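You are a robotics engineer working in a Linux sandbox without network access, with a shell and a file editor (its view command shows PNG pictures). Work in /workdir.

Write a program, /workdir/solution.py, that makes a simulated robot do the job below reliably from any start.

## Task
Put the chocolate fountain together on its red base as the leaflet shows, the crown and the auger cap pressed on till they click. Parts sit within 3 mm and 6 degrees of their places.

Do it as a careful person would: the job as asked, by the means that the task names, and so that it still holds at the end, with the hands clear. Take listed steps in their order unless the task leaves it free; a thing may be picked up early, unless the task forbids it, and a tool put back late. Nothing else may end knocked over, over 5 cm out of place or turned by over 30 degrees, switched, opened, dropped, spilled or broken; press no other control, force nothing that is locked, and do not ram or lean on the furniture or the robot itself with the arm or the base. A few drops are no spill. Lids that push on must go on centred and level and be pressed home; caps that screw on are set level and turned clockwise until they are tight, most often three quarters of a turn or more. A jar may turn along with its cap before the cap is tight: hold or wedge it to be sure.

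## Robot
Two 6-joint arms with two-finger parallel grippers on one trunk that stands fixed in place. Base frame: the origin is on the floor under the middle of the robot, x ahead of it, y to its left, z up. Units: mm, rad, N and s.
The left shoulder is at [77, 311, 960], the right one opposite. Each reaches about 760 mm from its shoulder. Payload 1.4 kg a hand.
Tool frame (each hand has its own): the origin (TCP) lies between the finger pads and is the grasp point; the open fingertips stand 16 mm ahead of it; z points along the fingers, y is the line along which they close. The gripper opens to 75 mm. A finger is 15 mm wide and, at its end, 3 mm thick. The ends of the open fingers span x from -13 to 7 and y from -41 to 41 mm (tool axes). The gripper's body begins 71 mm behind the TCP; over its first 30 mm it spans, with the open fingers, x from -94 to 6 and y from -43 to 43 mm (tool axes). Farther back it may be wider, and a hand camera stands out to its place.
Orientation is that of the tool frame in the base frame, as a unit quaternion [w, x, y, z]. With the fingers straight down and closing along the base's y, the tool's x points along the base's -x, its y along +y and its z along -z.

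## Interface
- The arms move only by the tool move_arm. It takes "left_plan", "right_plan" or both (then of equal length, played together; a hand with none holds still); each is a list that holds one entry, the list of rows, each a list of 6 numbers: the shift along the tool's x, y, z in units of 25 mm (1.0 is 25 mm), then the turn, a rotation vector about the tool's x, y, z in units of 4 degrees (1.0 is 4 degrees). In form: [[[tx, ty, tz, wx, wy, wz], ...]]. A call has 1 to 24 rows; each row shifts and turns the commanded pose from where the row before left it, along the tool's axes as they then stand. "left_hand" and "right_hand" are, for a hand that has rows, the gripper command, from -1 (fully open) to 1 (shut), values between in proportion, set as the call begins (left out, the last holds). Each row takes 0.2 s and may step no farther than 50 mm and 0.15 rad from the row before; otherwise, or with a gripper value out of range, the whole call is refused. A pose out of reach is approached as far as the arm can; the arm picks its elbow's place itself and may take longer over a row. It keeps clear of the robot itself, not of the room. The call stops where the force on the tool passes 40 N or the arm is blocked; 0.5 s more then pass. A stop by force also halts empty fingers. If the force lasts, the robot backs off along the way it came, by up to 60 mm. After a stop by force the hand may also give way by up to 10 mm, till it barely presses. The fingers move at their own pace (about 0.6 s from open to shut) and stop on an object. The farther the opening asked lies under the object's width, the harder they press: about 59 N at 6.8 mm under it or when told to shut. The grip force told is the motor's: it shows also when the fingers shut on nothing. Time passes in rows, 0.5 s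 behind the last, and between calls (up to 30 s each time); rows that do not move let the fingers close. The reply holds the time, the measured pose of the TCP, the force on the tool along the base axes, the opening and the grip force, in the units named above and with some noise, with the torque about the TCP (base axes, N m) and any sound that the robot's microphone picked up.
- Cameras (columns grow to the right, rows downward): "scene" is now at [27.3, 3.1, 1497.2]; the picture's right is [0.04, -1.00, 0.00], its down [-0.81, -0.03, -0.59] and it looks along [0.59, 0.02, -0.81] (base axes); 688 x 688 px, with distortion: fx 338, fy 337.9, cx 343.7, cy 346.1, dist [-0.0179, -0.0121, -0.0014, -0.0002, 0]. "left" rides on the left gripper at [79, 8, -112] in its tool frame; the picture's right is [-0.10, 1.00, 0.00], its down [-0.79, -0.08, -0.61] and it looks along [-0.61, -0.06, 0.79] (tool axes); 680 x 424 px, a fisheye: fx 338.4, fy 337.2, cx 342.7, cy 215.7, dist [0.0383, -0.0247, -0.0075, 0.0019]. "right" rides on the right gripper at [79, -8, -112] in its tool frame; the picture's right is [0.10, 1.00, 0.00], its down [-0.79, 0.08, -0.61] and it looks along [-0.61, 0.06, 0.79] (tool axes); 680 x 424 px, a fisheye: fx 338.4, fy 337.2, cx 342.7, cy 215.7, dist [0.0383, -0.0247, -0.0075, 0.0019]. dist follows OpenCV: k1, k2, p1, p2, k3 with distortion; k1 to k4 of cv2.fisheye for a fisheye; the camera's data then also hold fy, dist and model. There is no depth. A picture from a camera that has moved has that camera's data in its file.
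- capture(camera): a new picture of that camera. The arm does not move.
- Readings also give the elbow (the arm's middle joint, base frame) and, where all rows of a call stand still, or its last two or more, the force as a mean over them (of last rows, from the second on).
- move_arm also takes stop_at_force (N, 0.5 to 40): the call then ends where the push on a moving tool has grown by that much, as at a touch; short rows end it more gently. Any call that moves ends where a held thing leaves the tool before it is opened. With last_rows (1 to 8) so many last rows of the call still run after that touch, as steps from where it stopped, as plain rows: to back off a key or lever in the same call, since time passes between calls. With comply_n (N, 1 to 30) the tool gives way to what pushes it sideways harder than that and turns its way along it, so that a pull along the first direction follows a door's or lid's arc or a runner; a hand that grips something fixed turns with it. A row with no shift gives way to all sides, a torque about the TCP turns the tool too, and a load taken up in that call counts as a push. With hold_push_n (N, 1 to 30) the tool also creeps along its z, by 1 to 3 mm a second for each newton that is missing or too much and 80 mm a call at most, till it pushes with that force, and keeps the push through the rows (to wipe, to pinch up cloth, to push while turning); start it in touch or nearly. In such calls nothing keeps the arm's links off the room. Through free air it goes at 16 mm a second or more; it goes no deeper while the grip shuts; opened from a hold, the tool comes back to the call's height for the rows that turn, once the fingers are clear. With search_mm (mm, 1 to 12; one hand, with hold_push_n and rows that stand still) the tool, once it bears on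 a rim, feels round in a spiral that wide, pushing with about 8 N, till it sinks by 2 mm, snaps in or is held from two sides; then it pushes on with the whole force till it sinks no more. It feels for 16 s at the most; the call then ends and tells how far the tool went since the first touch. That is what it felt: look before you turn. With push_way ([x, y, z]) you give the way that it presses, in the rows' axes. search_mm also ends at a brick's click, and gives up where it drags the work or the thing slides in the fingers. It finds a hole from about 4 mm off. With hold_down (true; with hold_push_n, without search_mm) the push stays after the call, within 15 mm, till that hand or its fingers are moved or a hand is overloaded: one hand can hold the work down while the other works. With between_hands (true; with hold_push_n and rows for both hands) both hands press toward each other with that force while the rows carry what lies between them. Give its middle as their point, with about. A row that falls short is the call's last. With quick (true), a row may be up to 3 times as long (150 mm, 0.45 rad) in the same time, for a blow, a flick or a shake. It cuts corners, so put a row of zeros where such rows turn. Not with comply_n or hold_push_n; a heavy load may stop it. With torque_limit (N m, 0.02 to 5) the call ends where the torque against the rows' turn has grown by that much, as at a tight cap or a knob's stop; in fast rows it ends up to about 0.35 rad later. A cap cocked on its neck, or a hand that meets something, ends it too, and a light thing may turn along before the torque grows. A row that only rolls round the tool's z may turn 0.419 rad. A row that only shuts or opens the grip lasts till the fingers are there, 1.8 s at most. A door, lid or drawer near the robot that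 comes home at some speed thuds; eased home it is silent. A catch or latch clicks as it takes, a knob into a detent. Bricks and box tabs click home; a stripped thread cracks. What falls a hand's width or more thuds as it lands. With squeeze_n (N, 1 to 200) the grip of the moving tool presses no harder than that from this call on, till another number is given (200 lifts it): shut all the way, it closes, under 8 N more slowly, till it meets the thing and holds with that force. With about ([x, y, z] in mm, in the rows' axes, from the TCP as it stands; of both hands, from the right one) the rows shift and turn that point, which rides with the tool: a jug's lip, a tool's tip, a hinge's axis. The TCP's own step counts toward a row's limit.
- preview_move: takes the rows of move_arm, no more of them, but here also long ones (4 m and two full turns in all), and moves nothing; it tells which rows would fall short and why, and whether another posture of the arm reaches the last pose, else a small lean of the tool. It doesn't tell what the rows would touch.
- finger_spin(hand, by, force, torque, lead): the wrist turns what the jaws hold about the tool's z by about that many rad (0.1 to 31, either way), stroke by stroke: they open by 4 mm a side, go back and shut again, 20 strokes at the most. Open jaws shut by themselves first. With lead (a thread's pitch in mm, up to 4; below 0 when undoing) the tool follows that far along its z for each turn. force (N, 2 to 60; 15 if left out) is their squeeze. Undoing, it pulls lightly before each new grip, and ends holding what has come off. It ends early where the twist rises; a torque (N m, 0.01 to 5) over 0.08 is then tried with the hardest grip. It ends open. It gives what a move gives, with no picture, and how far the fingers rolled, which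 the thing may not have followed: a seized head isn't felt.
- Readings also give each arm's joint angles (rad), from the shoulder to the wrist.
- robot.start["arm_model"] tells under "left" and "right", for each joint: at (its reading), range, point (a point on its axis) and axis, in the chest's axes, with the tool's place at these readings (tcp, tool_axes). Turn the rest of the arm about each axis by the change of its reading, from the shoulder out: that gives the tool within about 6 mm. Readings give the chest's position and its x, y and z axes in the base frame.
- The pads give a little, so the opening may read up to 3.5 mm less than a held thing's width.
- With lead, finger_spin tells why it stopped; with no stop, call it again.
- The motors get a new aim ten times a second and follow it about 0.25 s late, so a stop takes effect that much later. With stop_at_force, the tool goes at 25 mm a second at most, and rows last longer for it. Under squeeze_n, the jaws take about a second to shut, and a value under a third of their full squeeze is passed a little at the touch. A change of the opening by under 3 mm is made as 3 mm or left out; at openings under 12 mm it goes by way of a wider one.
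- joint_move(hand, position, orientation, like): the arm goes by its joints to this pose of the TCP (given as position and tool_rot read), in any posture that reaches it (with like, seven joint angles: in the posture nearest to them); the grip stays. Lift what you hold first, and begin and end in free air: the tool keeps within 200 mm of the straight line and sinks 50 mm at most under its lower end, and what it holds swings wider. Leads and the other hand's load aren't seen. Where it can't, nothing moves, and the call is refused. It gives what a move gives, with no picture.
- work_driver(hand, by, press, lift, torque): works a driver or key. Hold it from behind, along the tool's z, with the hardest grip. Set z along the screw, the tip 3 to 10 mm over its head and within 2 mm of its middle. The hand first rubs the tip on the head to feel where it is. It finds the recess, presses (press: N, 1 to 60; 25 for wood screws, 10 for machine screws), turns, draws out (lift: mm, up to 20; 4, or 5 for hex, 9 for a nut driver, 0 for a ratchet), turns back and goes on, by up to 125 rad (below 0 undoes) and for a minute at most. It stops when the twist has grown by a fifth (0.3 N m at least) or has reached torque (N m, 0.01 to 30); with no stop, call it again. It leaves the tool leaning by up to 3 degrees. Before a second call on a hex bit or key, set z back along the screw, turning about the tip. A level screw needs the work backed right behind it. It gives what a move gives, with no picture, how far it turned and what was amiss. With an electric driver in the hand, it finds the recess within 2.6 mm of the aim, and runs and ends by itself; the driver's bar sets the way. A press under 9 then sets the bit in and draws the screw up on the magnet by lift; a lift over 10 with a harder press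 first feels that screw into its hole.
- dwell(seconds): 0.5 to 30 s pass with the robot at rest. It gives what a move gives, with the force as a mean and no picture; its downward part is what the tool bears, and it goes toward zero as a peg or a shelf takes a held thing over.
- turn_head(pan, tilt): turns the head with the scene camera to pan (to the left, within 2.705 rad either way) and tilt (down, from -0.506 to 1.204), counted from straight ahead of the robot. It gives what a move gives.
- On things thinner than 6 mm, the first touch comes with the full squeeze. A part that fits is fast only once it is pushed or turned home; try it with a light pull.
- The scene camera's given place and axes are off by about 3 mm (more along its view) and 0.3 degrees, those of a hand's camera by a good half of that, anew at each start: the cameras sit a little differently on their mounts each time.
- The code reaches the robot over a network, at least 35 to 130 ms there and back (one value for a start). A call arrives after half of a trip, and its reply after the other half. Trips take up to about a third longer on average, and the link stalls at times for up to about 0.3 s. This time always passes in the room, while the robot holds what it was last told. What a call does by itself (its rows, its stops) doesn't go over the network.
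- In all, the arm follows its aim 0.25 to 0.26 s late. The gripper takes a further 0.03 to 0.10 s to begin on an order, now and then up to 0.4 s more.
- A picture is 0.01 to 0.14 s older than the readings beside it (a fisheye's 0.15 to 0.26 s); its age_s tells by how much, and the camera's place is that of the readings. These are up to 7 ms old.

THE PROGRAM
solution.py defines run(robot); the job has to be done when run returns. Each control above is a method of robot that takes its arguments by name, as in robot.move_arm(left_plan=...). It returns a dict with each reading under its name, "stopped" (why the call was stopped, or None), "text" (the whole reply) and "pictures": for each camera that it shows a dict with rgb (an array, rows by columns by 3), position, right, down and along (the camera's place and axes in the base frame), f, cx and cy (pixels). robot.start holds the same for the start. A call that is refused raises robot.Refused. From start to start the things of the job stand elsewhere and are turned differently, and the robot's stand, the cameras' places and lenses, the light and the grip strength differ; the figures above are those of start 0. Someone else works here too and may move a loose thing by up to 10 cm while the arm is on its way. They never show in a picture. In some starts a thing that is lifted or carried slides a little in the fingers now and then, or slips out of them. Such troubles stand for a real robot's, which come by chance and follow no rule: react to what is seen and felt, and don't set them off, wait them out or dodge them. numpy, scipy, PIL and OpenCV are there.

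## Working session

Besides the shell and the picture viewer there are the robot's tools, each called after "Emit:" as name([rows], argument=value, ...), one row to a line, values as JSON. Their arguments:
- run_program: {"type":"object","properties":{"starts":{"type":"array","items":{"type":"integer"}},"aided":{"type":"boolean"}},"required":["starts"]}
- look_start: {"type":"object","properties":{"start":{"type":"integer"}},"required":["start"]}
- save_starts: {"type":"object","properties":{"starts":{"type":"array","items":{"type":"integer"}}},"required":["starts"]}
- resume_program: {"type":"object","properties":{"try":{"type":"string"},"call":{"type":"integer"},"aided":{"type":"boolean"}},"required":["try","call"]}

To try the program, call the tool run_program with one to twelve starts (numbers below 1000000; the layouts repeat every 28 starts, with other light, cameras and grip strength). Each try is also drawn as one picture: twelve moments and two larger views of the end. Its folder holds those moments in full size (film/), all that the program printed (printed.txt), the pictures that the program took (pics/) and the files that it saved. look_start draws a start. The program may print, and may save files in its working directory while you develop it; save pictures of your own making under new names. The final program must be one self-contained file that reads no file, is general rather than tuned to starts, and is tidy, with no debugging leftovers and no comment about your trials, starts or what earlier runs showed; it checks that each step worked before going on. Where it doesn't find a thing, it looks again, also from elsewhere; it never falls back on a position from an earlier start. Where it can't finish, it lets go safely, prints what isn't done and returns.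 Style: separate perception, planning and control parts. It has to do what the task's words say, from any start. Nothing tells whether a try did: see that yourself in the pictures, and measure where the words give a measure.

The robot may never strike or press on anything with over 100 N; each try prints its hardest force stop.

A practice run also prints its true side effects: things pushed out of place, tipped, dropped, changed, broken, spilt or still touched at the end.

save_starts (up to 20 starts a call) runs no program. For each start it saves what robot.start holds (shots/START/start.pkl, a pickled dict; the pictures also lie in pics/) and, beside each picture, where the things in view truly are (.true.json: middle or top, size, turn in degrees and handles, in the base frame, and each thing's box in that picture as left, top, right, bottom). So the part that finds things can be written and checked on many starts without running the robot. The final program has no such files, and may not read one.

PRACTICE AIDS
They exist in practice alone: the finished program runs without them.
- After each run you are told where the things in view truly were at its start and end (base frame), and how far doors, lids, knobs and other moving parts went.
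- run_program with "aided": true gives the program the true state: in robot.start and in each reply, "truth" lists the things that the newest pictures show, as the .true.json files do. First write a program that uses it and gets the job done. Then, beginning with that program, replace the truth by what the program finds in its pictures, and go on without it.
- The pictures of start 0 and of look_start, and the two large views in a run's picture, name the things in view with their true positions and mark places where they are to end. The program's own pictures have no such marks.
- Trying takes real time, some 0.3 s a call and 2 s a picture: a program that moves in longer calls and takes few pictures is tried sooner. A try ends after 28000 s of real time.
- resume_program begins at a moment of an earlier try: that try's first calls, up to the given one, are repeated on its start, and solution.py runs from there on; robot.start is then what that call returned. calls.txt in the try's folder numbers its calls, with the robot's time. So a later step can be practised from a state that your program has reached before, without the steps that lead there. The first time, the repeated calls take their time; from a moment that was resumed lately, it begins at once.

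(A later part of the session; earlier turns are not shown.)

```bash
cd /workdir; cat src/3_finding.py src/4_planning.py
```

```text
def ramp(value, start, end):
    return np.clip((value - start) / (end - start), 0, 1)


class Survey:
    """Looks over the table in one view for parts that stand upright, and for what else is on it."""

    AREA = np.array([[130, -620], [850, 620]])
    TILE = 40
    SURE = 0.76

    def __init__(self, world, view):
        self.world, self.view = world, view
        camera = world.pose(view)
        self.eye, self.back = camera[:3, 3], inverse(camera)
        self.hidden = world.hider(self.eye)
        self.colours = self.sort_colours()

    def pixels(self, points):
        return self.view.pixels(apply(self.back, points))

    def sees(self, points):
        return self.view.shows(apply(self.back, points)) & ~self.hidden(points)

    def sample(self, image, pixels):
        u, v = (np.clip(pixels[..., i] + 0.5, 0, self.view.size[i] - 1).astype(np.int32) for i in (0, 1))
        return image[v, u]

    def sort_colours(self):
        """How well each pixel fits each named colour, judged against the table's own."""
        logs = np.log(cv2.GaussianBlur(self.view.rgb, (0, 0), 0.8) + 12)
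        middle = box(np.arange(250, 600, 8), np.arange(-260, 300, 8), [TABLE])
        samples = self.sample(logs, self.pixels(middle[self.sees(middle)])).reshape(-1, 3)
        samples = samples if len(samples) > 50 else logs[::8, ::8].reshape(-1, 3)
        green = samples @ [-0.5, 1, -0.5]
        difference = logs - np.median(samples[green >= np.median(green)], 0)
        pink, warm, light = (difference @ np.float32(w) for w in ([0.5, -1, 0.5], [1, 0, -1], [1 / 3] * 3))
        neutral = ramp(np.abs(warm), 0.25, 0.12)
        rough = cv2.morphologyEx(light, cv2.MORPH_GRADIENT, np.ones((3, 3), np.uint8))
        plain = neutral * ramp(light, -0.7, -0.45) * ramp(rough, 0.2, 0.08)
        return {"red": ramp(pink, 0.15, 0.3) * ramp(warm, 0.3, 0.6),
                "wood": ramp(warm, 0.12, 0.25) * ramp(pink, 0.2, 0.1) * ramp(light, -0.8, -0.55),
                "dark": ramp(light, -0.35, -0.8) * neutral,
                "steel": ramp(pink, 0.02, 0.05) * neutral * ramp(light, -1.1, -0.7),
                "table": ramp(np.abs(pink), 0.05, 0.03) * plain, "plain": plain}

    def rings(self, kind, spot):
        """The points of the part's coloured rings that would show, and a ring of table round it."""
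        shape, a = SHAPES[kind], np.linspace(0, 2 * np.pi, 20, endpoint=False)
        for r, z, colour in COLOURS[kind] + [(shape.radius + 10.5, 0, "table")]:
            points = np.c_[r * np.cos(a), r * np.sin(a), np.full(len(a), z)]
            points = points[~shape.hides(points, self.eye - spot)]
            if len(points):
                yield points + spot, colour

    def match(self, kind, spot, shifts, careful=False):
        """How much edges and colours speak for the part at spot + each shift.

        A careful match leaves out what known things hide."""
        shape, view, eye = SHAPES[kind], self.view, self.eye - spot

        def placed(points):
            pixels = self.pixels(points)
            return pixels + np.tensordot(shifts, self.pixels(points + np.eye(3)[:, None]) - pixels, 1)

        def shown(points):
            return self.sees(points) if careful else np.ones(len(points), bool)

        rings = [(points[shown(points)], colour) for points, colour in self.rings(kind, spot)]
        if len(rings) < 2 or any(len(points) == 0 for points, _ in rings):
            return np.zeros(len(shifts))
        *own, around = [self.sample(self.colours[colour], placed(points)).mean(1) for points, colour in rings]
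        likely = (np.mean(own, 0) > 0.25) & (around > 0.2)
        score = likely * 0.3 * (np.mean(own, 0) + around)
        if likely.any():
            points, tangents = shape.outline(eye, World.SPACING * np.linalg.norm(eye) / view.focal[0])
            keep = np.flatnonzero(~shape.hides(points, eye))
            keep = keep[::1 + len(keep) // 100]
            seen = shown(points[keep] + spot)
            if seen.mean() < 0.55:
                return np.zeros(len(shifts))
            points, tangents, shifts = points[keep[seen]] + spot, tangents[keep[seen]], shifts[likely]
            normals = view.normals(apply(self.back, points), tangents @ self.back[:3, :3].T)
            score[likely] += view.edginess(placed(points), normals).mean(1)
        return score

    def best_near(self, kind, spot, span, careful=False):
        pixel = np.linalg.norm(self.eye - spot) / self.view.focal[0]
        steps = np.linspace(-span / 2, span / 2, int((2.5 if careful else 1.1) * span / pixel) + 2)
        shifts = box(steps, steps, [0])
        score = self.match(kind, spot, shifts, careful)
        return score.max(), spot + shifts[score.argmax()]

    def find(self, parts):
        """Looks for parts whose place is not known, and puts those it finds into the world."""
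        tiles = box(*(np.arange(low, high, self.TILE) for low, high in self.AREA.T), [TABLE])
        tiles = tiles[self.view.shows(apply(self.back, tiles))]
        table = tiles[self.sample(self.colours["table"], self.pixels(tiles)) > 0.5]
        tiles = tiles[np.any(np.linalg.norm(tiles[:, None] - table, axis=2) < 125, 1)]
        leads = []
        for kind in dict.fromkeys(part.kind for part in parts):
            peaks = sorted((self.best_near(kind, tile, self.TILE) for tile in tiles), key=lambda peak: -peak[0])
            leads += [(kind, spot) for score, spot in peaks[:12] if score > 0.45]
        missing = list(parts)
        while missing:
            wanted = {part.kind: part for part in missing}
            leads = [(kind, spot) for kind, spot in leads
                     if kind in wanted and self.world.room(spot) > SHAPES[kind].radius - 4]
            scored = [self.best_near(kind, spot, 6, careful=True) for kind, spot in leads]
            best = max(range(len(leads)), key=lambda i: scored[i][0], default=None)
            if best is None or scored[best][0] < self.SURE:
                break
            part = wanted[leads.pop(best)[0]]
            self.world.put(part, frame(scored[best][1]), ON_TABLE)
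            hidden = self.world.hider(self.eye)
            fit = self.world.fit(self.view, part, hidden)
            if fit and fit.good:
                missing.remove(part)
                self.hidden = hidden
            else:
                self.world.forget(part)
        return missing

    def clutter(self, earlier=None):
        """How high unknown things may stand on the table; behind parts, what an earlier look showed."""
        plain = self.colours["plain"] > 0.5
        green, known = self.colours["table"] > 0.5, np.zeros(plain.shape, np.uint8)
        for part in self.world.parts:
            outline = self.pixels(apply(self.world.pose(part), part.shape.surface(12)))
            cv2.fillConvexPoly(known, cv2.convexHull(np.rint(outline).astype(np.int32)), 1)
        known = cv2.dilate(known, np.ones((9, 9), np.uint8)) > 0
        xs, ys = (np.arange(low, high, Clutter.CELL) for low, high in self.AREA.T)
        cells = box(xs, ys, [TABLE]).reshape(len(xs), len(ys), 3)

        def heights(taken, smallest, highest):
            taken = cv2.morphologyEx(np.uint8(taken & ~known), cv2.MORPH_OPEN, np.ones((smallest,) * 2, np.uint8))
            levels = [self.sample(taken, self.pixels(cells + UP * z)) for z in np.arange(0, highest, Clutter.CELL)]
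            return np.cumprod(levels, 0).sum(0) * Clutter.CELL

        def within(points, margin):
            planes = ConvexHull(points).equations
            return np.all(cells[..., :2] @ planes[:, :2].T + planes[:, 2] < -margin, -1)

        free = self.sample(green, self.pixels(cells)) & self.view.shows(apply(self.back, cells))
        top = cells[ndimage.binary_opening(free, iterations=4)][:, :2]
        on_table, in_front = within(top, 12), within(np.vstack([top, [0, 0]]), 0)
        beside = heights(~green & ~plain, 9, 70) * ~in_front
        result = np.where(on_table, heights(~green, 3, 150), beside)
        if earlier:
            result = np.where(self.sample(known, self.pixels(cells)), earlier.heights, result)
        return Clutter(self.AREA[0], result, on_table)


class Clutter:
    """The things that are no parts of the fountain, as heights over a grid on the table."""

    CELL = 6

    def __init__(self, corner, heights, on_table):
        self.corner, self.heights = np.r_[corner, TABLE], heights
        filled = np.arange(0, 260, self.CELL) < heights[..., None]
        self.field = ndimage.distance_transform_edt(~filled).astype(np.float32) * self.CELL - self.CELL / 2
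        self.inland = ndimage.distance_transform_edt(on_table & (heights == 0)) * self.CELL

    def cell(self, points):
        index = np.rint((points - self.corner) / self.CELL).astype(int)
        return tuple(np.moveaxis(np.clip(index, 0, np.array(self.field.shape) - 1), -1, 0))

    def distance(self, points):
        return self.field[self.cell(points)]

    def free_round(self, spots):
        """The radius of bare table round each spot."""
        return self.inland[self.cell(spots)[:2]]


# ============================================================== Planning

FINGERTIP = np.array([7.0, 0.0, 16.0])
OPEN = 75.0


@dataclass(frozen=True)
class Step:
    """How a part is gripped and where it belongs."""
    kind: str
    width: float    # of the part where the fingers close on it
    grip: float     # height of the fingertips over the part's foot
    depth: float    # how far they reach past its axis
    tilts: tuple    # of the hand, in degrees, best first
    hover: float    # height of its foot over the table: clear of all that is built,
    gates: dict     # where it meets each part that it fits closely,
    seat: float     # and at rest
    clicks: bool = False

    @property
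    def opening(self):
        return min(OPEN, self.width + 18)

    def grasp(self, yaw, tilt):
        """The tool's pose in the part's frame; a steep hand takes a tall part higher up."""
        rotation = hand_rotation(yaw, tilt)
        depth = self.depth + np.interp(tilt / DEG, [-30, 0, 45, 75], [-11, -6, 0, 3.5])
        height = self.grip if tilt > 47 * DEG else max(self.grip, SHAPES[self.kind].height - 35)
        height += 10 * max(0, -np.sin(tilt))
        return frame(np.cross(rotation[..., 1], UP) * depth + UP * height - rotation @ FINGERTIP, rotation)


LEAFLET = [
    Step("basin", 43.6, 10, 2, (45, 38, 50), 100, {"base": 70.5}, 58),
    Step("auger", 10, 125, 4, (55, 48, 62, 70), 104, {"base": 83.5}, 72),
    Step("tower", 35, 62, 8, (58, 50, 66, 74), 245, {"auger": 194, "basin": 87.5}, 72),
    Step("large tier", 42.5, 16.5, 1, (54,), 245, {"tower": 192.8}, 105),
    Step("spacer", 43.6, 3, 2, (48, 43), 245, {"tower": 205.5}, 132.5),
    Step("medium tier", 42.5, 16.5, 1, (50, 45, 54), 245, {"tower": 192.8}, 136),
    Step("spacer", 43.6, 3, 2, (48, 43), 245, {"tower": 205.5}, 163.5),
    Step("small tier", 42.5, 16.5, 1, (50, 45, 54), 245, {"tower": 192.8}, 167.5),
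    Step("crown", 56, 15, 1, (50, 45, 54), 245, {"tower": 205.5}, 195.5, clicks=True),
    Step("cap", 21.2, 6, 3, (48, 43), 245, {"auger": 229.5}, 218, clicks=True),
]


def backed_off(tool, distance):
    return frame(tool[..., :3, 3] - distance * tool[..., :3, 2], tool[..., :3, :3])


def raised(pose, height):
    return frame(pose[..., :3, 3] + UP * height, pose[..., :3, :3])


def heading(tool):
    return np.arctan2(tool[..., 1, 2], tool[..., 0, 2])


def carrying(held, spot, yaw, axis=UP):
    """The tool's pose that puts a held part's foot on a spot, with the part along an axis."""
    level = aligning(held[:3, 2], UP)
    rotation = aligning(UP, axis) @ turn(np.multiply.outer(yaw - heading(level), UP)) @ level
    return frame(spot - rotation @ held[:3, 3], rotation)


@functools.cache
def hand_points(gap):
    """Points all over the hand, in the tool frame."""
    points = []
    for piece, spacing in zip(hand_pieces(gap), (8, 8, 16, 24, 12, 16)):
        corners = piece[ConvexHull(piece).simplices]
        shares = np.array([(a, b, 12 - a - b) for a in range(13) for b in range(13 - a)]) / 12
        dense = np.vstack([piece, (shares @ corners).reshape(-1, 3)])
        points += [piece, dense[np.unique(dense // spacing, axis=0, return_index=True)[1]]]
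    return np.vstack(points)


class Obstacles:
    """What one arm has to keep clear of, now or once some parts have moved to other poses."""

    FAR = 60.0

    def __init__(self, world, clutter, arm, ignore=(), moved=None, other_arm=True):
        self.arm, self.clutter = arm, clutter
        poses = {part: world.pose(part) for part in world.parts if part.parent is not arm} | (moved or {})
        self.bodies = [(part.shape, inverse(pose)) for part, pose in poses.items() if part not in ignore]
        self.load = [apply(world.held(part), part.shape.surface(12))
                     for part in world.carried(arm) if part not in ignore]
        self.hulls, self.balls = [], []
        for other in world.arms.values():
            if other_arm and other is not arm:
                self.hulls += [ConvexHull(apply(world.pose(other), piece)).equations
                               for piece in hand_pieces(other.gap)]
                self.balls += zip(*link_balls(other.kinematics, other.q))

    def distance(self, points):
        """From each point to the nearest thing on the table, or to the other arm."""
        result = np.full(points.shape[:-1], np.inf) if self.clutter is None else self.clutter.distance(points)
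        for shape, back in self.bodies:
            x, y, z = np.moveaxis(points @ back[:3, :3].T + back[:3, 3], -1, 0)
            aside, over = np.hypot(x, y) - shape.radius, np.abs(z - shape.height / 2) - shape.height / 2
            outside = np.hypot(aside.clip(0), over.clip(0))
            result = np.minimum(result, np.where(outside > 0, outside, np.maximum(aside, over)))
        for planes in self.hulls:
            result = np.minimum(result, (points @ planes[:, :3].T + planes[:, 3]).max(-1) - 10)
        for centre, radius in self.balls:
            result = np.minimum(result, np.linalg.norm(points - centre, axis=-1) - radius - 10)
        return result

    def clearance(self, q, gap, table=True):
        """The room round the arm, its hand and its load in each posture."""
        hand = apply(self.arm.true_tool(q), np.vstack([hand_points(round(gap))] + self.load))
        centres, radii = link_balls(self.arm.kinematics, q)
        plate = np.linalg.norm(np.maximum(PLATE[0] - hand, hand - PLATE[1]).clip(0), axis=-1) - 12
        rooms = [self.distance(hand), plate, self.distance(centres) - radii, centres[..., 2] - radii - TABLE]
        if table:
            rooms.append(hand[..., 2] - TABLE)
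        return np.minimum(np.concatenate(rooms, -1).min(-1), self.FAR)

    def cost(self, tools, gap, room=25, least=5, table=False):
        """How awkward each row of tool poses is; infinite where it is out of reach or too tight."""
        q = self.arm.joints_for(tools)
        margin = np.nan_to_num(self.arm.kinematics.margin(q), nan=-1).min(-1)
        cost, able = np.full(margin.shape, np.inf), margin > 0
        if able.any():
            clearance = self.clearance(q[able], gap, table).min(-1)
            bend = np.abs(np.cos(q[able][..., 4])).max(-1)
            cost[able] = np.where(clearance < least, np.inf, 6 * (1 - clearance / room).clip(0) ** 2
                                  + 2 * (1 - margin[able] / 0.3).clip(0) ** 2 + bend ** 2)
        return cost


@dataclass
class Transfer:
    """Which hand takes a part and how, and where on the table it sets it down if not on the stack."""
    cost: float
    part: Part
    step: Step
    side: str
    tilt: float
    yaw: float
    stopover: np.ndarray = None


class Planner:
    """Chooses grips, viewpoints and paths."""

    YAWS = np.arange(-150, 151, 6) * DEG
    STEEP = (36, 20, 0, -18, -30)
    APPROACH = 45

    def __init__(self, world):
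        self.world, self.clutter = world, None

    def obstacles(self, side, **options):
        return Obstacles(self.world, self.clutter, self.world.arms[side], **options)

    @staticmethod
    def parked(side):
        outward = 1 if side == "left" else -1
        return frame([320, 450 * outward, 1010], hand_rotation(-10 * DEG * outward, 22 * DEG))

    def before(self, grasp):
        """Where the hand waits before it goes in for a grasp."""
        return raised(backed_off(grasp, self.APPROACH), 10)

    def grasp_costs(self, side, part, step, grasps, moved=None):
        """What it costs to reach for a part with each of some tool poses."""
        beneath = [part.parent, *self.world.carried(part.parent)] if isinstance(part.parent, Part) else []
        return self.obstacles(side, ignore=[part, *beneath], moved=moved, other_arm=False).cost(
            np.stack([self.before(grasps), grasps, raised(grasps, self.APPROACH)], 1), step.opening)

    def place_costs(self, side, part, step, stack, held):
        """For each yaw, what it costs to lower a held part on to the stack and to watch that."""
        foot = self.world.pose(stack[0])[:3, 3]
        seated = carrying(held, foot + UP * step.seat, self.YAWS)
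        tools = np.stack([raised(seated, step.hover - step.seat + 5), seated, backed_off(seated, 60)], 1)
        own = self.obstacles(side, ignore=[part, *stack], other_arm=False).cost(tools, step.opening)
        views, costs = self.watch_costs(opposite(side), step, foot, ignore=[part], other_arm=False)
        return own + np.minimum((costs + self.parallax_cost(side, self.YAWS[:, None], heading(views))).min(1), 12)

    @staticmethod
    def parallax_cost(side, yaw, watcher_yaw):
        apart = (yaw - watcher_yaw) * (1 if side == "right" else -1)
        return ((apart - 105 * DEG) / (30 * DEG)) ** 2

    def viewpoints(self, side, target, distances, elevations):
        """Tool poses from which the hand's camera has a target in front of its fingers."""
        distance, elevation, yaw = box(distances, np.multiply(elevations, DEG), self.YAWS[::2]).T
        rotation = hand_rotation(yaw, 62 * DEG - elevation)
        eye = target - distance[:, None] * hand_rotation(yaw, 90 * DEG - elevation)[..., 2]
        return frame(eye - rotation @ self.world.arms[side].mount[:3, 3], rotation), distance, elevation

    def watch_costs(self, side, step, foot, **options):
        target = foot + UP * (np.mean(list(step.gates.values())) + step.seat + step.grip) / 2
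        tools, distance, elevation = self.viewpoints(side, target, (250, 290, 340, 400), (12, 20, 28, 36))
        costs = self.obstacles(side, **options).cost(tools[:, None], OPEN, room=45, least=25, table=True)
        return tools, costs + (distance - 250) / 100 + np.abs(elevation - 20 * DEG) / (20 * DEG)

    def watch(self, side, step, foot):
        """Poses, best first, from which a hand can watch the other one at work over a foot."""
        holder = self.world.arms[opposite(side)]
        tools, costs = self.watch_costs(side, step, foot)
        costs += self.parallax_cost(holder.side, heading(self.world.pose(holder)), heading(tools))
        return ranked(tools, costs)

    def overlook(self, side, target, yaw):
        """Poses, best first, that look down on a target from a safe height, at about a yaw."""
        tools, distance, elevation = self.viewpoints(side, target, (330, 390, 450), (40, 50, 60))
        costs = self.obstacles(side).cost(tools[:, None], OPEN, room=60, least=50, table=True)
        return ranked(tools, costs + (distance - 330) / 100 + ((heading(tools) - yaw) / (30 * DEG)) ** 2)

    def grips(self, part, step, tilts, moved=None):
        """Yields, for each hand and tilt, the best way there is to take a part."""
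        for side, (rank, tilt) in itertools.product(SIDES, enumerate(np.multiply(tilts, DEG))):
            costs = self.grasp_costs(side, part, step, self.world.pose(part) @ step.grasp(self.YAWS, tilt), moved)
            if np.isfinite(costs).any():
                yield Transfer(costs.min() + 0.4 * rank, part, step, side, tilt, self.YAWS[costs.argmin()])

    def transfers(self, part, step, stack):
        """Ways to bring a part to the stack with one grip."""
        options = list(self.grips(part, step, step.tilts))
        for option in options:
            held = inverse(step.grasp(0, option.tilt))
            option.cost += self.place_costs(option.side, part, step, stack, held).min()
        return [option for option in options if option.cost < np.inf]

    def handy_spots(self, part, step, stack, moved=None):
        """Free spots on the table, and what it will cost to take a part from each to the stack."""
        spots = box(np.arange(280, 640, 24), np.arange(-400, 401, 24), [TABLE])
        foot = self.world.pose(stack[0])[:3, 3]
        room = np.minimum(self.clutter.free_round(spots), self.world.room(spots))
        room = np.minimum(room, np.linalg.norm(spots - foot, axis=1) - SHAPES["basin"].radius) - part.shape.radius
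        order = np.argsort(-np.minimum(room, 45) + 0.03 * np.linalg.norm(spots - [400, 0, TABLE], axis=1))[:40]
        spots, room = spots[order[room[order] > 8]], room[order[room[order] > 8]]
        tilt, costs = step.tilts[0] * DEG, np.full(len(spots), np.inf)
        for side in SIDES if len(spots) else ():
            onward = self.place_costs(side, part, step, stack, inverse(step.grasp(0, tilt))).min()
            takes = [self.grasp_costs(side, part, step, frame(spot) @ step.grasp(self.YAWS[::2], tilt), moved).min()
                     for spot in spots]
            costs = np.minimum(costs, np.add(takes, onward))
        return spots, costs + 3 * (1 - room / 30).clip(0) ** 2

    def set_down(self, side, part, step, held, spots, costs):
        """The best of the spots for a held part: its cost, and the tool's pose there."""
        best = np.inf, None
        for i in np.argsort(costs):
            if costs[i] >= best[0]:
                break
            tools = carrying(held, spots[i], self.YAWS)
            total = costs[i] + self.grasp_costs(side, part, step, tools)
            if total.min() < best[0]:
                best = total.min(), tools[total.argmin()]
        return best

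    def relays(self, part, step, stack, moved=None):
        """Ways to move a part to a spot from which one grip brings it to the stack."""
        options = list(self.grips(part, step, step.tilts[:1] + self.STEEP))
        spots, costs = self.handy_spots(part, step, stack, moved) if options else (None, None)
        for option in options:
            held = inverse(step.grasp(0, option.tilt))
            cost, tool = self.set_down(option.side, part, step, held, spots, costs)
            option.cost += cost + 2
            option.stopover = None if tool is None else (tool @ held)[:3, 3]
        return [option for option in options if option.cost < np.inf]

    def next_transfers(self, loose, stack):
        """What to carry next, best first: a part that the stack would shut in, or else the next part."""
        steps, base, moved = LEAFLET[len(stack) - 1:], self.world.pose(stack[0]), {}
        for part, step in zip(loose, steps):
            if moved and not any(self.grips(part, step, step.tilts + self.STEEP, moved)):
                if options := self.relays(part, step, stack, moved):
                    return cheapest(options)
            moved[part] = raised(base, step.seat)
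        parts = [part for part in loose if part.kind == steps[0].kind]
        options = cheapest(option for part in parts for option in self.transfers(part, steps[0], stack))
        if not options or options[0].cost > 5:
            options += [option for part in parts for option in self.relays(part, steps[0], stack)]
        return cheapest(options)

    def paths(self, side, goal, gap, ignore=()):
        """Yields free paths to a tool pose as lists of postures, the more direct ones first."""
        arm, obstacles = self.world.arms[side], self.obstacles(side, ignore=ignore)
        ends = np.array([arm.q, arm.joints_for(goal)])
        if not np.isfinite(ends).all():
            return
        tools, end_rooms = arm.true_tool(ends), obstacles.clearance(ends, gap)
        inward = unit((arm.kinematics.foot - tools[:, :3, 3]) * [1, 1, 0])
        routes = [ends]
        for height, pull in itertools.product((840, 900, 960, 1020, 1070), (0, 70, 140, 220)):
            places = np.c_[tools[:, :2, 3], np.maximum(tools[:, 2, 3], height)] + pull * inward
            vias = arm.joints_for(frame(places, tools[:, :3, :3]))
            able = np.nan_to_num(arm.kinematics.margin(vias), nan=-1) > 0
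            routes += [np.vstack([ends[:1], vias[used], ends[1:]])
                       for used in ([0], [1], [0, 1]) if able[used].all()]
        candidates = []
        for route in routes:
            q = np.vstack([np.linspace(a, b, 2 + int(np.abs(b - a).max() / 0.035))[1:]
                           for a, b in itertools.pairwise(route)])
            steps = np.diff(np.vstack([tools[:1, :3, 3], arm.true_tool(q)[:, :3, 3]]), axis=0)
            candidates.append((q, np.cumsum(np.linalg.norm(steps, axis=1))))
        candidates.sort(key=lambda candidate: candidate[1][-1])
        for room in (30, 15):
            for q, run in candidates:
                needed = np.minimum(end_rooms[0] + 0.2 * run, end_rooms[1] + 0.2 * (run[-1] - run)) - 4
                needed = np.minimum(needed, room)
                if all(np.all(obstacles.clearance(q[some], gap) >= needed[some])
                       for some in (slice(0, None, 4), slice(None))):
                    yield q


def opposite(side):
    return SIDES[1 - SIDES.index(side)]


def ranked(poses, costs):
    order = np.argsort(costs)
    return poses[order[np.isfinite(costs[order])]]


def cheapest(options):
    return sorted(options, key=lambda option: option.cost)
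```

```bash
cd /workdir; cat src/5_control.py src/6_job.py
```

```text
# ============================================================== Control

class Trouble(Exception):
    """Something did not go as planned."""


class Eyes:
    """Takes pictures and fits the world to them."""

    def __init__(self, robot, world):
        self.robot, self.world = robot, world

    def picture(self, camera):
        return View(camera, self.robot.capture(camera=camera)["pictures"][camera])

    def recognise(self, views):
        """The parts that the views show where they are expected."""
        return {part for view in views for part, fit in self.world.observe(view).items() if fit.good}

    def look(self, *cameras):
        return self.recognise([self.picture(camera) for camera in cameras])


class Arm:
    """Moves an arm's tool to true poses.

    Every move starts from the reading, so that repeating it takes up what the soft joints left."""

    STILL = [0.0] * 6
    STIFFNESS = np.array([80, 80, 80, 12, 12, 12])    # of the joints, in N m per rad

    def __init__(self, robot, world, planner, side):
        self.robot, self.world, self.planner, self.side = robot, world, planner, side
        self.state = world.arms[side]
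        self.lead = np.zeros(6)     # how far the joints' commands have got ahead since the arm last travelled
        self.snapped = False

    @property
    def pose(self):
        return self.world.pose(self.state)

    @staticmethod
    def rows_through(poses):
        steps = inverse(poses[:-1]) @ poses[1:]
        return np.c_[steps[:, :3, 3] / 25, rotvec(steps[:, :3, :3]) / (4 * DEG)].tolist()

    def commands(self, postures, stride):
        """The commanded poses, one to a row, that lead through the postures; slower at both ends."""
        poses = self.state.kinematics.tool(np.vstack([self.state.q, postures]) + self.lead) @ self.state.leftover
        places, rotations = poses[:, :3, 3], Rotation.from_matrix(poses[:, :3, :3])
        lengths = np.maximum(np.linalg.norm(np.diff(places, axis=0), axis=1),
                             300 * (rotations[:-1].inv() * rotations[1:]).magnitude()) + 1e-6
        run, marks = np.r_[0, np.cumsum(lengths)], [0]
        while marks[-1] < run[-1]:
            marks.append(marks[-1] + min(stride, 9 + 0.45 * min(marks[-1], run[-1] - marks[-1])))
        marks = np.minimum(np.array(marks) * run[-1] / marks[-1], run[-1])
        return frame(interp1d(run, places, axis=0)(marks), Slerp(run, rotations)(marks).as_matrix())

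    def send(self, rows, opening=None):
        """Plays rows, and lets the arm come to rest."""
        rows = rows + [self.STILL] * 2
        options = {} if opening is None else {self.side + "_hand": 1 - 2 * opening / OPEN}
        for first in range(0, len(rows), 24):
            reply = self.robot.move_arm(**{self.side + "_plan": [rows[first:first + 24]]}, **options)
            self.world.read(reply)
            self.snapped |= any(word in line for line in reply["text"].splitlines() if "heard" in line
                                for word in ("snap", "click"))
            if reply["stopped"] or "out of reach" in reply["text"]:
                raise Trouble(f"the {self.side} arm stopped short: {reply['stopped'] or 'out of reach'}")

    def allows(self, poses):
        """Whether the robot itself finds that it can go through the poses."""
        rows = self.rows_through(poses[np.r_[0:len(poses) - 1:1 + len(poses) // 23, -1]])
        return "every row is in reach" in self.robot.preview_move(**{self.side + "_plan": [rows]})["text"]

    def travel(self, goals, opening=None):
        """Goes by a free path to the first of the poses that it can get to."""
        self.lead = np.zeros(6)
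        for goal in goals:
            for path in itertools.islice(self.planner.paths(self.side, goal, max(self.state.gap, opening or 0)), 4):
                poses = self.commands(path, 34)
                if self.allows(poses):
                    return self.send(self.rows_through(poses), opening)
        raise Trouble(f"the {self.side} arm finds no free path")

    def park(self):
        parked = self.planner.parked(self.side)
        if np.linalg.norm(self.pose[:3, 3] - parked[:3, 3]) > 40:
            self.travel([parked])

    def shift(self, change):
        """Moves the joints' commands by a change, in a straight line."""
        command = self.state.q + self.lead + change
        try:
            self.send(self.rows_through(self.commands(self.state.q + change, 15)))
        finally:
            self.lead = command - self.state.q

    def way_to(self, pose):
        change = self.state.joints_for(pose) - self.state.q
        if not np.isfinite(change).all():
            raise Trouble(f"the {self.side} arm cannot reach that far")
        return change

    def reach(self, pose):
        self.shift(self.way_to(pose))

    def settle(self, pose, tolerance):
        """Moves till the tool is within the tolerance of a pose."""
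        for _ in range(5):
            if np.abs(apply(inverse(pose) @ self.pose, [[0, 0, 0], [0, 0, -60]])).max() < tolerance:
                break
            self.reach(pose)

    def press(self, pose, forces):
        """Bears straight down at a pose with growing force till something snaps, and lets up again."""
        start = self.state.q + self.lead
        try:
            for force in forces:
                spring = (force - self.state.push) * self.state.levers / self.STIFFNESS
                self.state.push = force
                self.shift(0.6 * self.way_to(pose) - spring)
                if self.snapped:
                    break
        finally:
            self.state.push = 0.0
            self.shift(start - self.state.q - self.lead)

    def grip(self, opening):
        self.send([self.STILL] * 2, opening)


class Hand(Arm):
    """Takes parts and lowers them along lines.

    A line is a function that gives the latest estimate of a frame at the table's height, with z along the line."""

    def __init__(self, robot, world, planner, eyes, side):
        super().__init__(robot, world, planner, side)
        self.eyes = eyes
        self.stall = 0.0    # how far the hand was told to go down since it last did

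    @property
    def part(self):
        return next(iter(self.world.carried(self.state)), None)

    def holds(self, step):
        return -5 < self.state.gap - step.width < 3

    def aim_at(self, part):
        view = self.eyes.picture(self.side)
        if part not in self.eyes.recognise([view]):
            self.world.loosen(part, ON_TABLE)
            if part not in self.eyes.recognise([view]):
                self.world.forget(part)
                raise Trouble(f"the {part.kind} is not where it was")

    def pick(self, transfer):
        part, step = transfer.part, transfer.step

        def grasp():
            return self.world.pose(part) @ step.grasp(transfer.yaw, transfer.tilt)

        self.travel([self.planner.before(grasp())], step.opening)
        self.aim_at(part)
        self.settle(self.planner.before(grasp()), 2.5)
        self.reach(backed_off(grasp(), 14))
        self.aim_at(part)
        self.settle(raised(grasp(), 1), 1.5)
        self.settle(grasp(), 0.9)
        self.grip(0)
        if not self.holds(step):
            self.grip(step.opening)
            self.world.loosen(part, ON_TABLE)
            raise Trouble(f"the fingers missed the {part.kind}")
        self.world.take(part, self.state)

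    def inspect(self, *others):
        """Finds how the held part sits in the fingers; returns all parts that were seen."""
        part, views = self.part, [self.eyes.picture(camera) for camera in (self.side, *others)]
        self.world.loosen(part, HELD_CREEP)
        seen = self.eyes.recognise(views[:1])
        for doubt in (1, 3):
            if part not in seen:
                self.world.take(part, self.state, doubt)
                seen = self.eyes.recognise(views[:1])
        seen |= self.eyes.recognise(views[1:])
        if part not in seen:
            raise Trouble(f"the {part.kind} does not show between the fingers")
        return seen

    def standing(self, line):
        """How far up the line the held part's foot is, and how far beside it."""
        x, y, z = (inverse(line()) @ self.world.pose(self.part))[:3, 3]
        return z, np.hypot(x, y)

    def steer(self, line, drop):
        """Moves the held part down by drop, and on to the line."""
        pose, height = self.world.pose(self.part), self.standing(line)[0]
        lean = np.cross(pose[:3, 2], line()[:3, 2])
        righting = turn(lean * ramp(np.linalg.norm(lean), 0.4 * DEG, 1.2 * DEG))
        self.reach(frame(apply(line(), [UP * (height - drop)])[0], righting) @ frame(-pose[:3, 3]) @ self.pose)
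        sunk = height - self.standing(line)[0]
        self.stall = 0.0 if drop > 0 and sunk > max(1, 0.6 * drop) else max(0.0, self.stall + drop - sunk)

    def glide(self, line, height):
        """Moves the held part up or down the line to about a height, unless it lands on something."""
        for _ in range(14):
            over = self.standing(line)[0] - height
            if abs(over) < 3 or over > 0 and self.stall > 12:
                break
            self.steer(line, np.clip(0.9 * over, -25, 25))

    def ease(self, line):
        """Takes back most of the push that has built up."""
        if self.stall > 4:
            self.steer(line, 2 - self.stall)
        self.stall = 0.0

    def thread(self, line, gate, watch):
        """Brings the held part's foot past a narrow fit, starting anew where it lands on a rim."""
        for attempt in range(6):
            self.glide(line, gate + 8)
            watch()
            for _ in range(14):
                height, aside = self.standing(line)
                over = height - gate
                if over < -2.5:
                    return
                if self.stall > 10:
                    break
                lined_up = aside < 0.6 and over < 3.5 or over < -0.8
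                self.steer(line, over + 4 if lined_up else np.clip(over - 1.5, 0.5, 4))
                if attempt:
                    watch()
            self.ease(line)
            self.steer(line, -6)
            watch()
        raise Trouble(f"the {self.part.kind} does not find its way on")

    def sink(self, line, seat, watch):
        """Lowers the held part till it rests; returns whether that is at its seat."""
        for patience in (12, 20, 35):
            for _ in range(24):
                over = self.standing(line)[0] - seat
                if over < -2 or over < 2.5 and self.stall > 4:
                    return True
                if self.stall > patience:
                    break
                self.steer(line, np.clip(0.8 * over - 1, 4, 8 if self.stall > 6 else 25))
            self.ease(line)
            watch()
        return False

    def release(self, step, pose, parent):
        """Lets go of the held part, which is to come to rest at a pose, and backs off."""
        start = self.pose
        self.world.put(self.part, pose, SETTLING, parent)
        self.grip(step.opening)
        self.reach(backed_off(start, 60))


# ============================================================== The job

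class Assembly:
    """Finds the parts and mounts them one by one."""

    ATTEMPTS = 7
    PRESSING = np.arange(3, 28, 3)

    def __init__(self, robot):
        self.world = World(robot.start)
        self.planner, self.eyes = Planner(self.world), Eyes(robot, self.world)
        self.hands = {side: Hand(robot, self.world, self.planner, self.eyes, side) for side in SIDES}
        self.base, self.stand = Part("base"), Part("stand")
        self.stack, self.loose = [self.base], [Part(step.kind) for step in LEAFLET]
        for side in SIDES:
            self.world.fit_fingers(View(side, robot.start["pictures"][side]))

    # ---------------------------------------------------------- keeping track of the parts

    def missing(self):
        return [part for part in [self.base, *self.loose] if part not in self.world.parts]

    def search(self, view):
        """Looks in a view for the parts that are missing or no longer where they were."""
        world = self.world
        doubted = [part for part, fit in world.observe(view).items() if not fit.good and part.parent is None]
        wanted = [self.stand if part.kind == "auger" else part for part in self.missing()]
        places = {part: world.pose(part) for part in doubted if not world.carried(part) or part is self.stand}
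        for part in places:
            world.forget(part)
        wanted = [part for part in dict.fromkeys([*places, *wanted]) if part not in world.parts]
        if wanted:
            for part in Survey(world, view).find(wanted):
                if part in places:
                    world.put(part, places[part], ON_TABLE)
        for part in self.missing():
            if part.kind == "auger" and self.stand in world.parts:
                world.put(part, raised(world.pose(self.stand), 10), ON_PEG, self.stand)

    def look_round(self, thorough):
        """Looks over the table with both hands' cameras, which also tells the arms' errors."""
        middle = np.mean([self.world.pose(part)[:3, 3] for part in self.world.carried(None)] or [[450, 0, TABLE]], 0)
        for hand, inward in zip(self.hands.values(), (-1, 1)):
            for yaw, aside in ((40, -100), (5, 0), (75, 60)):
                if hand.part is None and (thorough or self.missing()):
                    hand.travel(self.planner.overlook(hand.side, middle + [0, aside * inward, 0], yaw * inward * DEG)[:6])
                    self.search(self.eyes.picture(hand.side))
            hand.park()

    def review(self):
        """Clears the view and checks from above where everything is."""
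        for hand in self.hands.values():
            hand.park()
        scene, first = self.eyes.picture("scene"), self.planner.clutter is None
        self.search(scene)
        if first or self.missing():
            self.planner.clutter = Survey(self.world, scene).clutter(self.planner.clutter)
            self.look_round(thorough=first)
            self.world.observe(scene)
        self.planner.clutter = Survey(self.world, scene).clutter(None if first else self.planner.clutter)
        if self.missing():
            raise Trouble("cannot find: " + ", ".join(part.kind for part in self.missing()))

    # ---------------------------------------------------------- moving the parts

    def axis(self, kind):
        """The line along a part of the stack."""
        part, seat = next((part, seat) for part, seat in zip(self.stack, [0] + [step.seat for step in LEAFLET])
                          if part.kind == kind)
        return lambda: self.world.pose(part) @ frame(-UP * seat)

    def lift(self, hand, step):
        """Raises a held part clear of the table or of the stack."""
        line = self.axis("base")
        if hand.standing(line)[1] < 25:
            hand.glide(line, step.hover + 5)
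        else:
            start = hand.pose
            for height in (6, 15, self.planner.APPROACH):
                hand.reach(raised(start, height))

    def set_down(self, hand, step, spots, costs):
        part = hand.part
        tool = self.planner.set_down(hand.side, part, step, self.world.held(part), spots, costs)[1]
        if tool is None:
            raise Trouble(f"there is no room to set the {part.kind} down")
        line = functools.partial(frame, (tool @ self.world.held(part))[:3, 3])
        hand.travel([raised(tool, self.planner.APPROACH)])
        hand.inspect()
        hand.sink(line, 0, hand.inspect)
        hand.ease(line)
        hand.release(step, frame(np.r_[self.world.pose(part)[:2, 3], TABLE]), None)
        hand.aim_at(part)

    def mount(self, hand, step):
        world, part, watcher = self.world, hand.part, self.hands[opposite(hand.side)]

        def watch():
            for other in self.stack:
                world.loosen(other, STACK_CREEP)
            if hand.inspect(watcher.side).isdisjoint(self.stack):
                raise Trouble("the fountain is not where it was")

        foot = world.pose(self.base)[:3, 3]
        costs = self.planner.place_costs(hand.side, part, step, self.stack, world.held(part))
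        hand.travel(ranked(carrying(world.held(part), foot + UP * (step.hover + 5), self.planner.YAWS), costs)[:4])
        watcher.travel(self.planner.watch(watcher.side, step, foot)[:8], OPEN)
        world.take(part, hand.state)
        watch()
        hand.snapped, hand.stall = False, 0.0
        for kind, gate in step.gates.items():
            line = self.axis(kind)
            hand.thread(line, gate, watch)
        seated = hand.sink(line, step.seat, watch)
        hand.ease(line)
        if step.clicks and seated and not hand.snapped:
            hand.press(hand.pose, self.PRESSING)
        hand.release(step, line() @ frame(UP * step.seat) if seated else world.pose(part), self.base)
        if part not in self.eyes.look(*SIDES):
            trace("NOT SEEN SEATED")
        if not seated or step.clicks and not hand.snapped:
            raise Trouble(f"the {part.kind} has not gone home")
        self.loose[self.loose.index(part)] = self.loose[0]
        self.stack.append(part)
        del self.loose[0]

    def advance(self, failures):
        """Carries one part on to the stack, or to a better place on the table."""
        step = LEAFLET[len(self.stack) - 1]
        self.review()
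        hand = next((hand for hand in self.hands.values() if hand.part), None)
        if hand:
            step = LEAFLET[len(self.stack) - 1 + self.loose.index(hand.part)]
            return self.set_down(hand, step, *self.planner.handy_spots(hand.part, step, self.stack))
        transfers = self.planner.next_transfers(self.loose, self.stack)
        if not transfers:
            raise Trouble(f"the {step.kind} is out of reach")
        transfer = transfers[failures % len(transfers)]
        hand = self.hands[transfer.side]
        hand.pick(transfer)
        self.lift(hand, transfer.step)
        hand.inspect()
        if transfer.stopover is None:
            self.mount(hand, step)
        else:
            self.set_down(hand, transfer.step, [transfer.stopover], [0])

    def withdraw(self):
        """Gets the hands out from among the things after any trouble."""
        for hand in self.hands.values():
            hand.lead, hand.stall, part = np.zeros(6), 0.0, hand.part
            step = next((step for step in LEAFLET if part and step.kind == part.kind), None)
            if part and hand.holds(step):
                self.lift(hand, step)
                continue
            if part:
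                self.world.forget(part)
            if self.planner.obstacles(hand.side).clearance(hand.state.q, hand.state.gap) < 20:
                hand.reach(self.planner.before(hand.pose))

    def run(self):
        failures = 0
        while self.loose and failures < self.ATTEMPTS:
            left = len(self.loose)
            try:
                self.advance(failures)
                failures *= len(self.loose) == left
            except Trouble as trouble:
                print("Trouble:", trouble)
                failures += 1
                with contextlib.suppress(Trouble):
                    self.withdraw()
        for hand in self.hands.values():
            hand.park()
        print("Not mounted: " + ", ".join(part.kind for part in self.loose) if self.loose else "The fountain is together.")


def run(robot):
    Assembly(robot).run()
```

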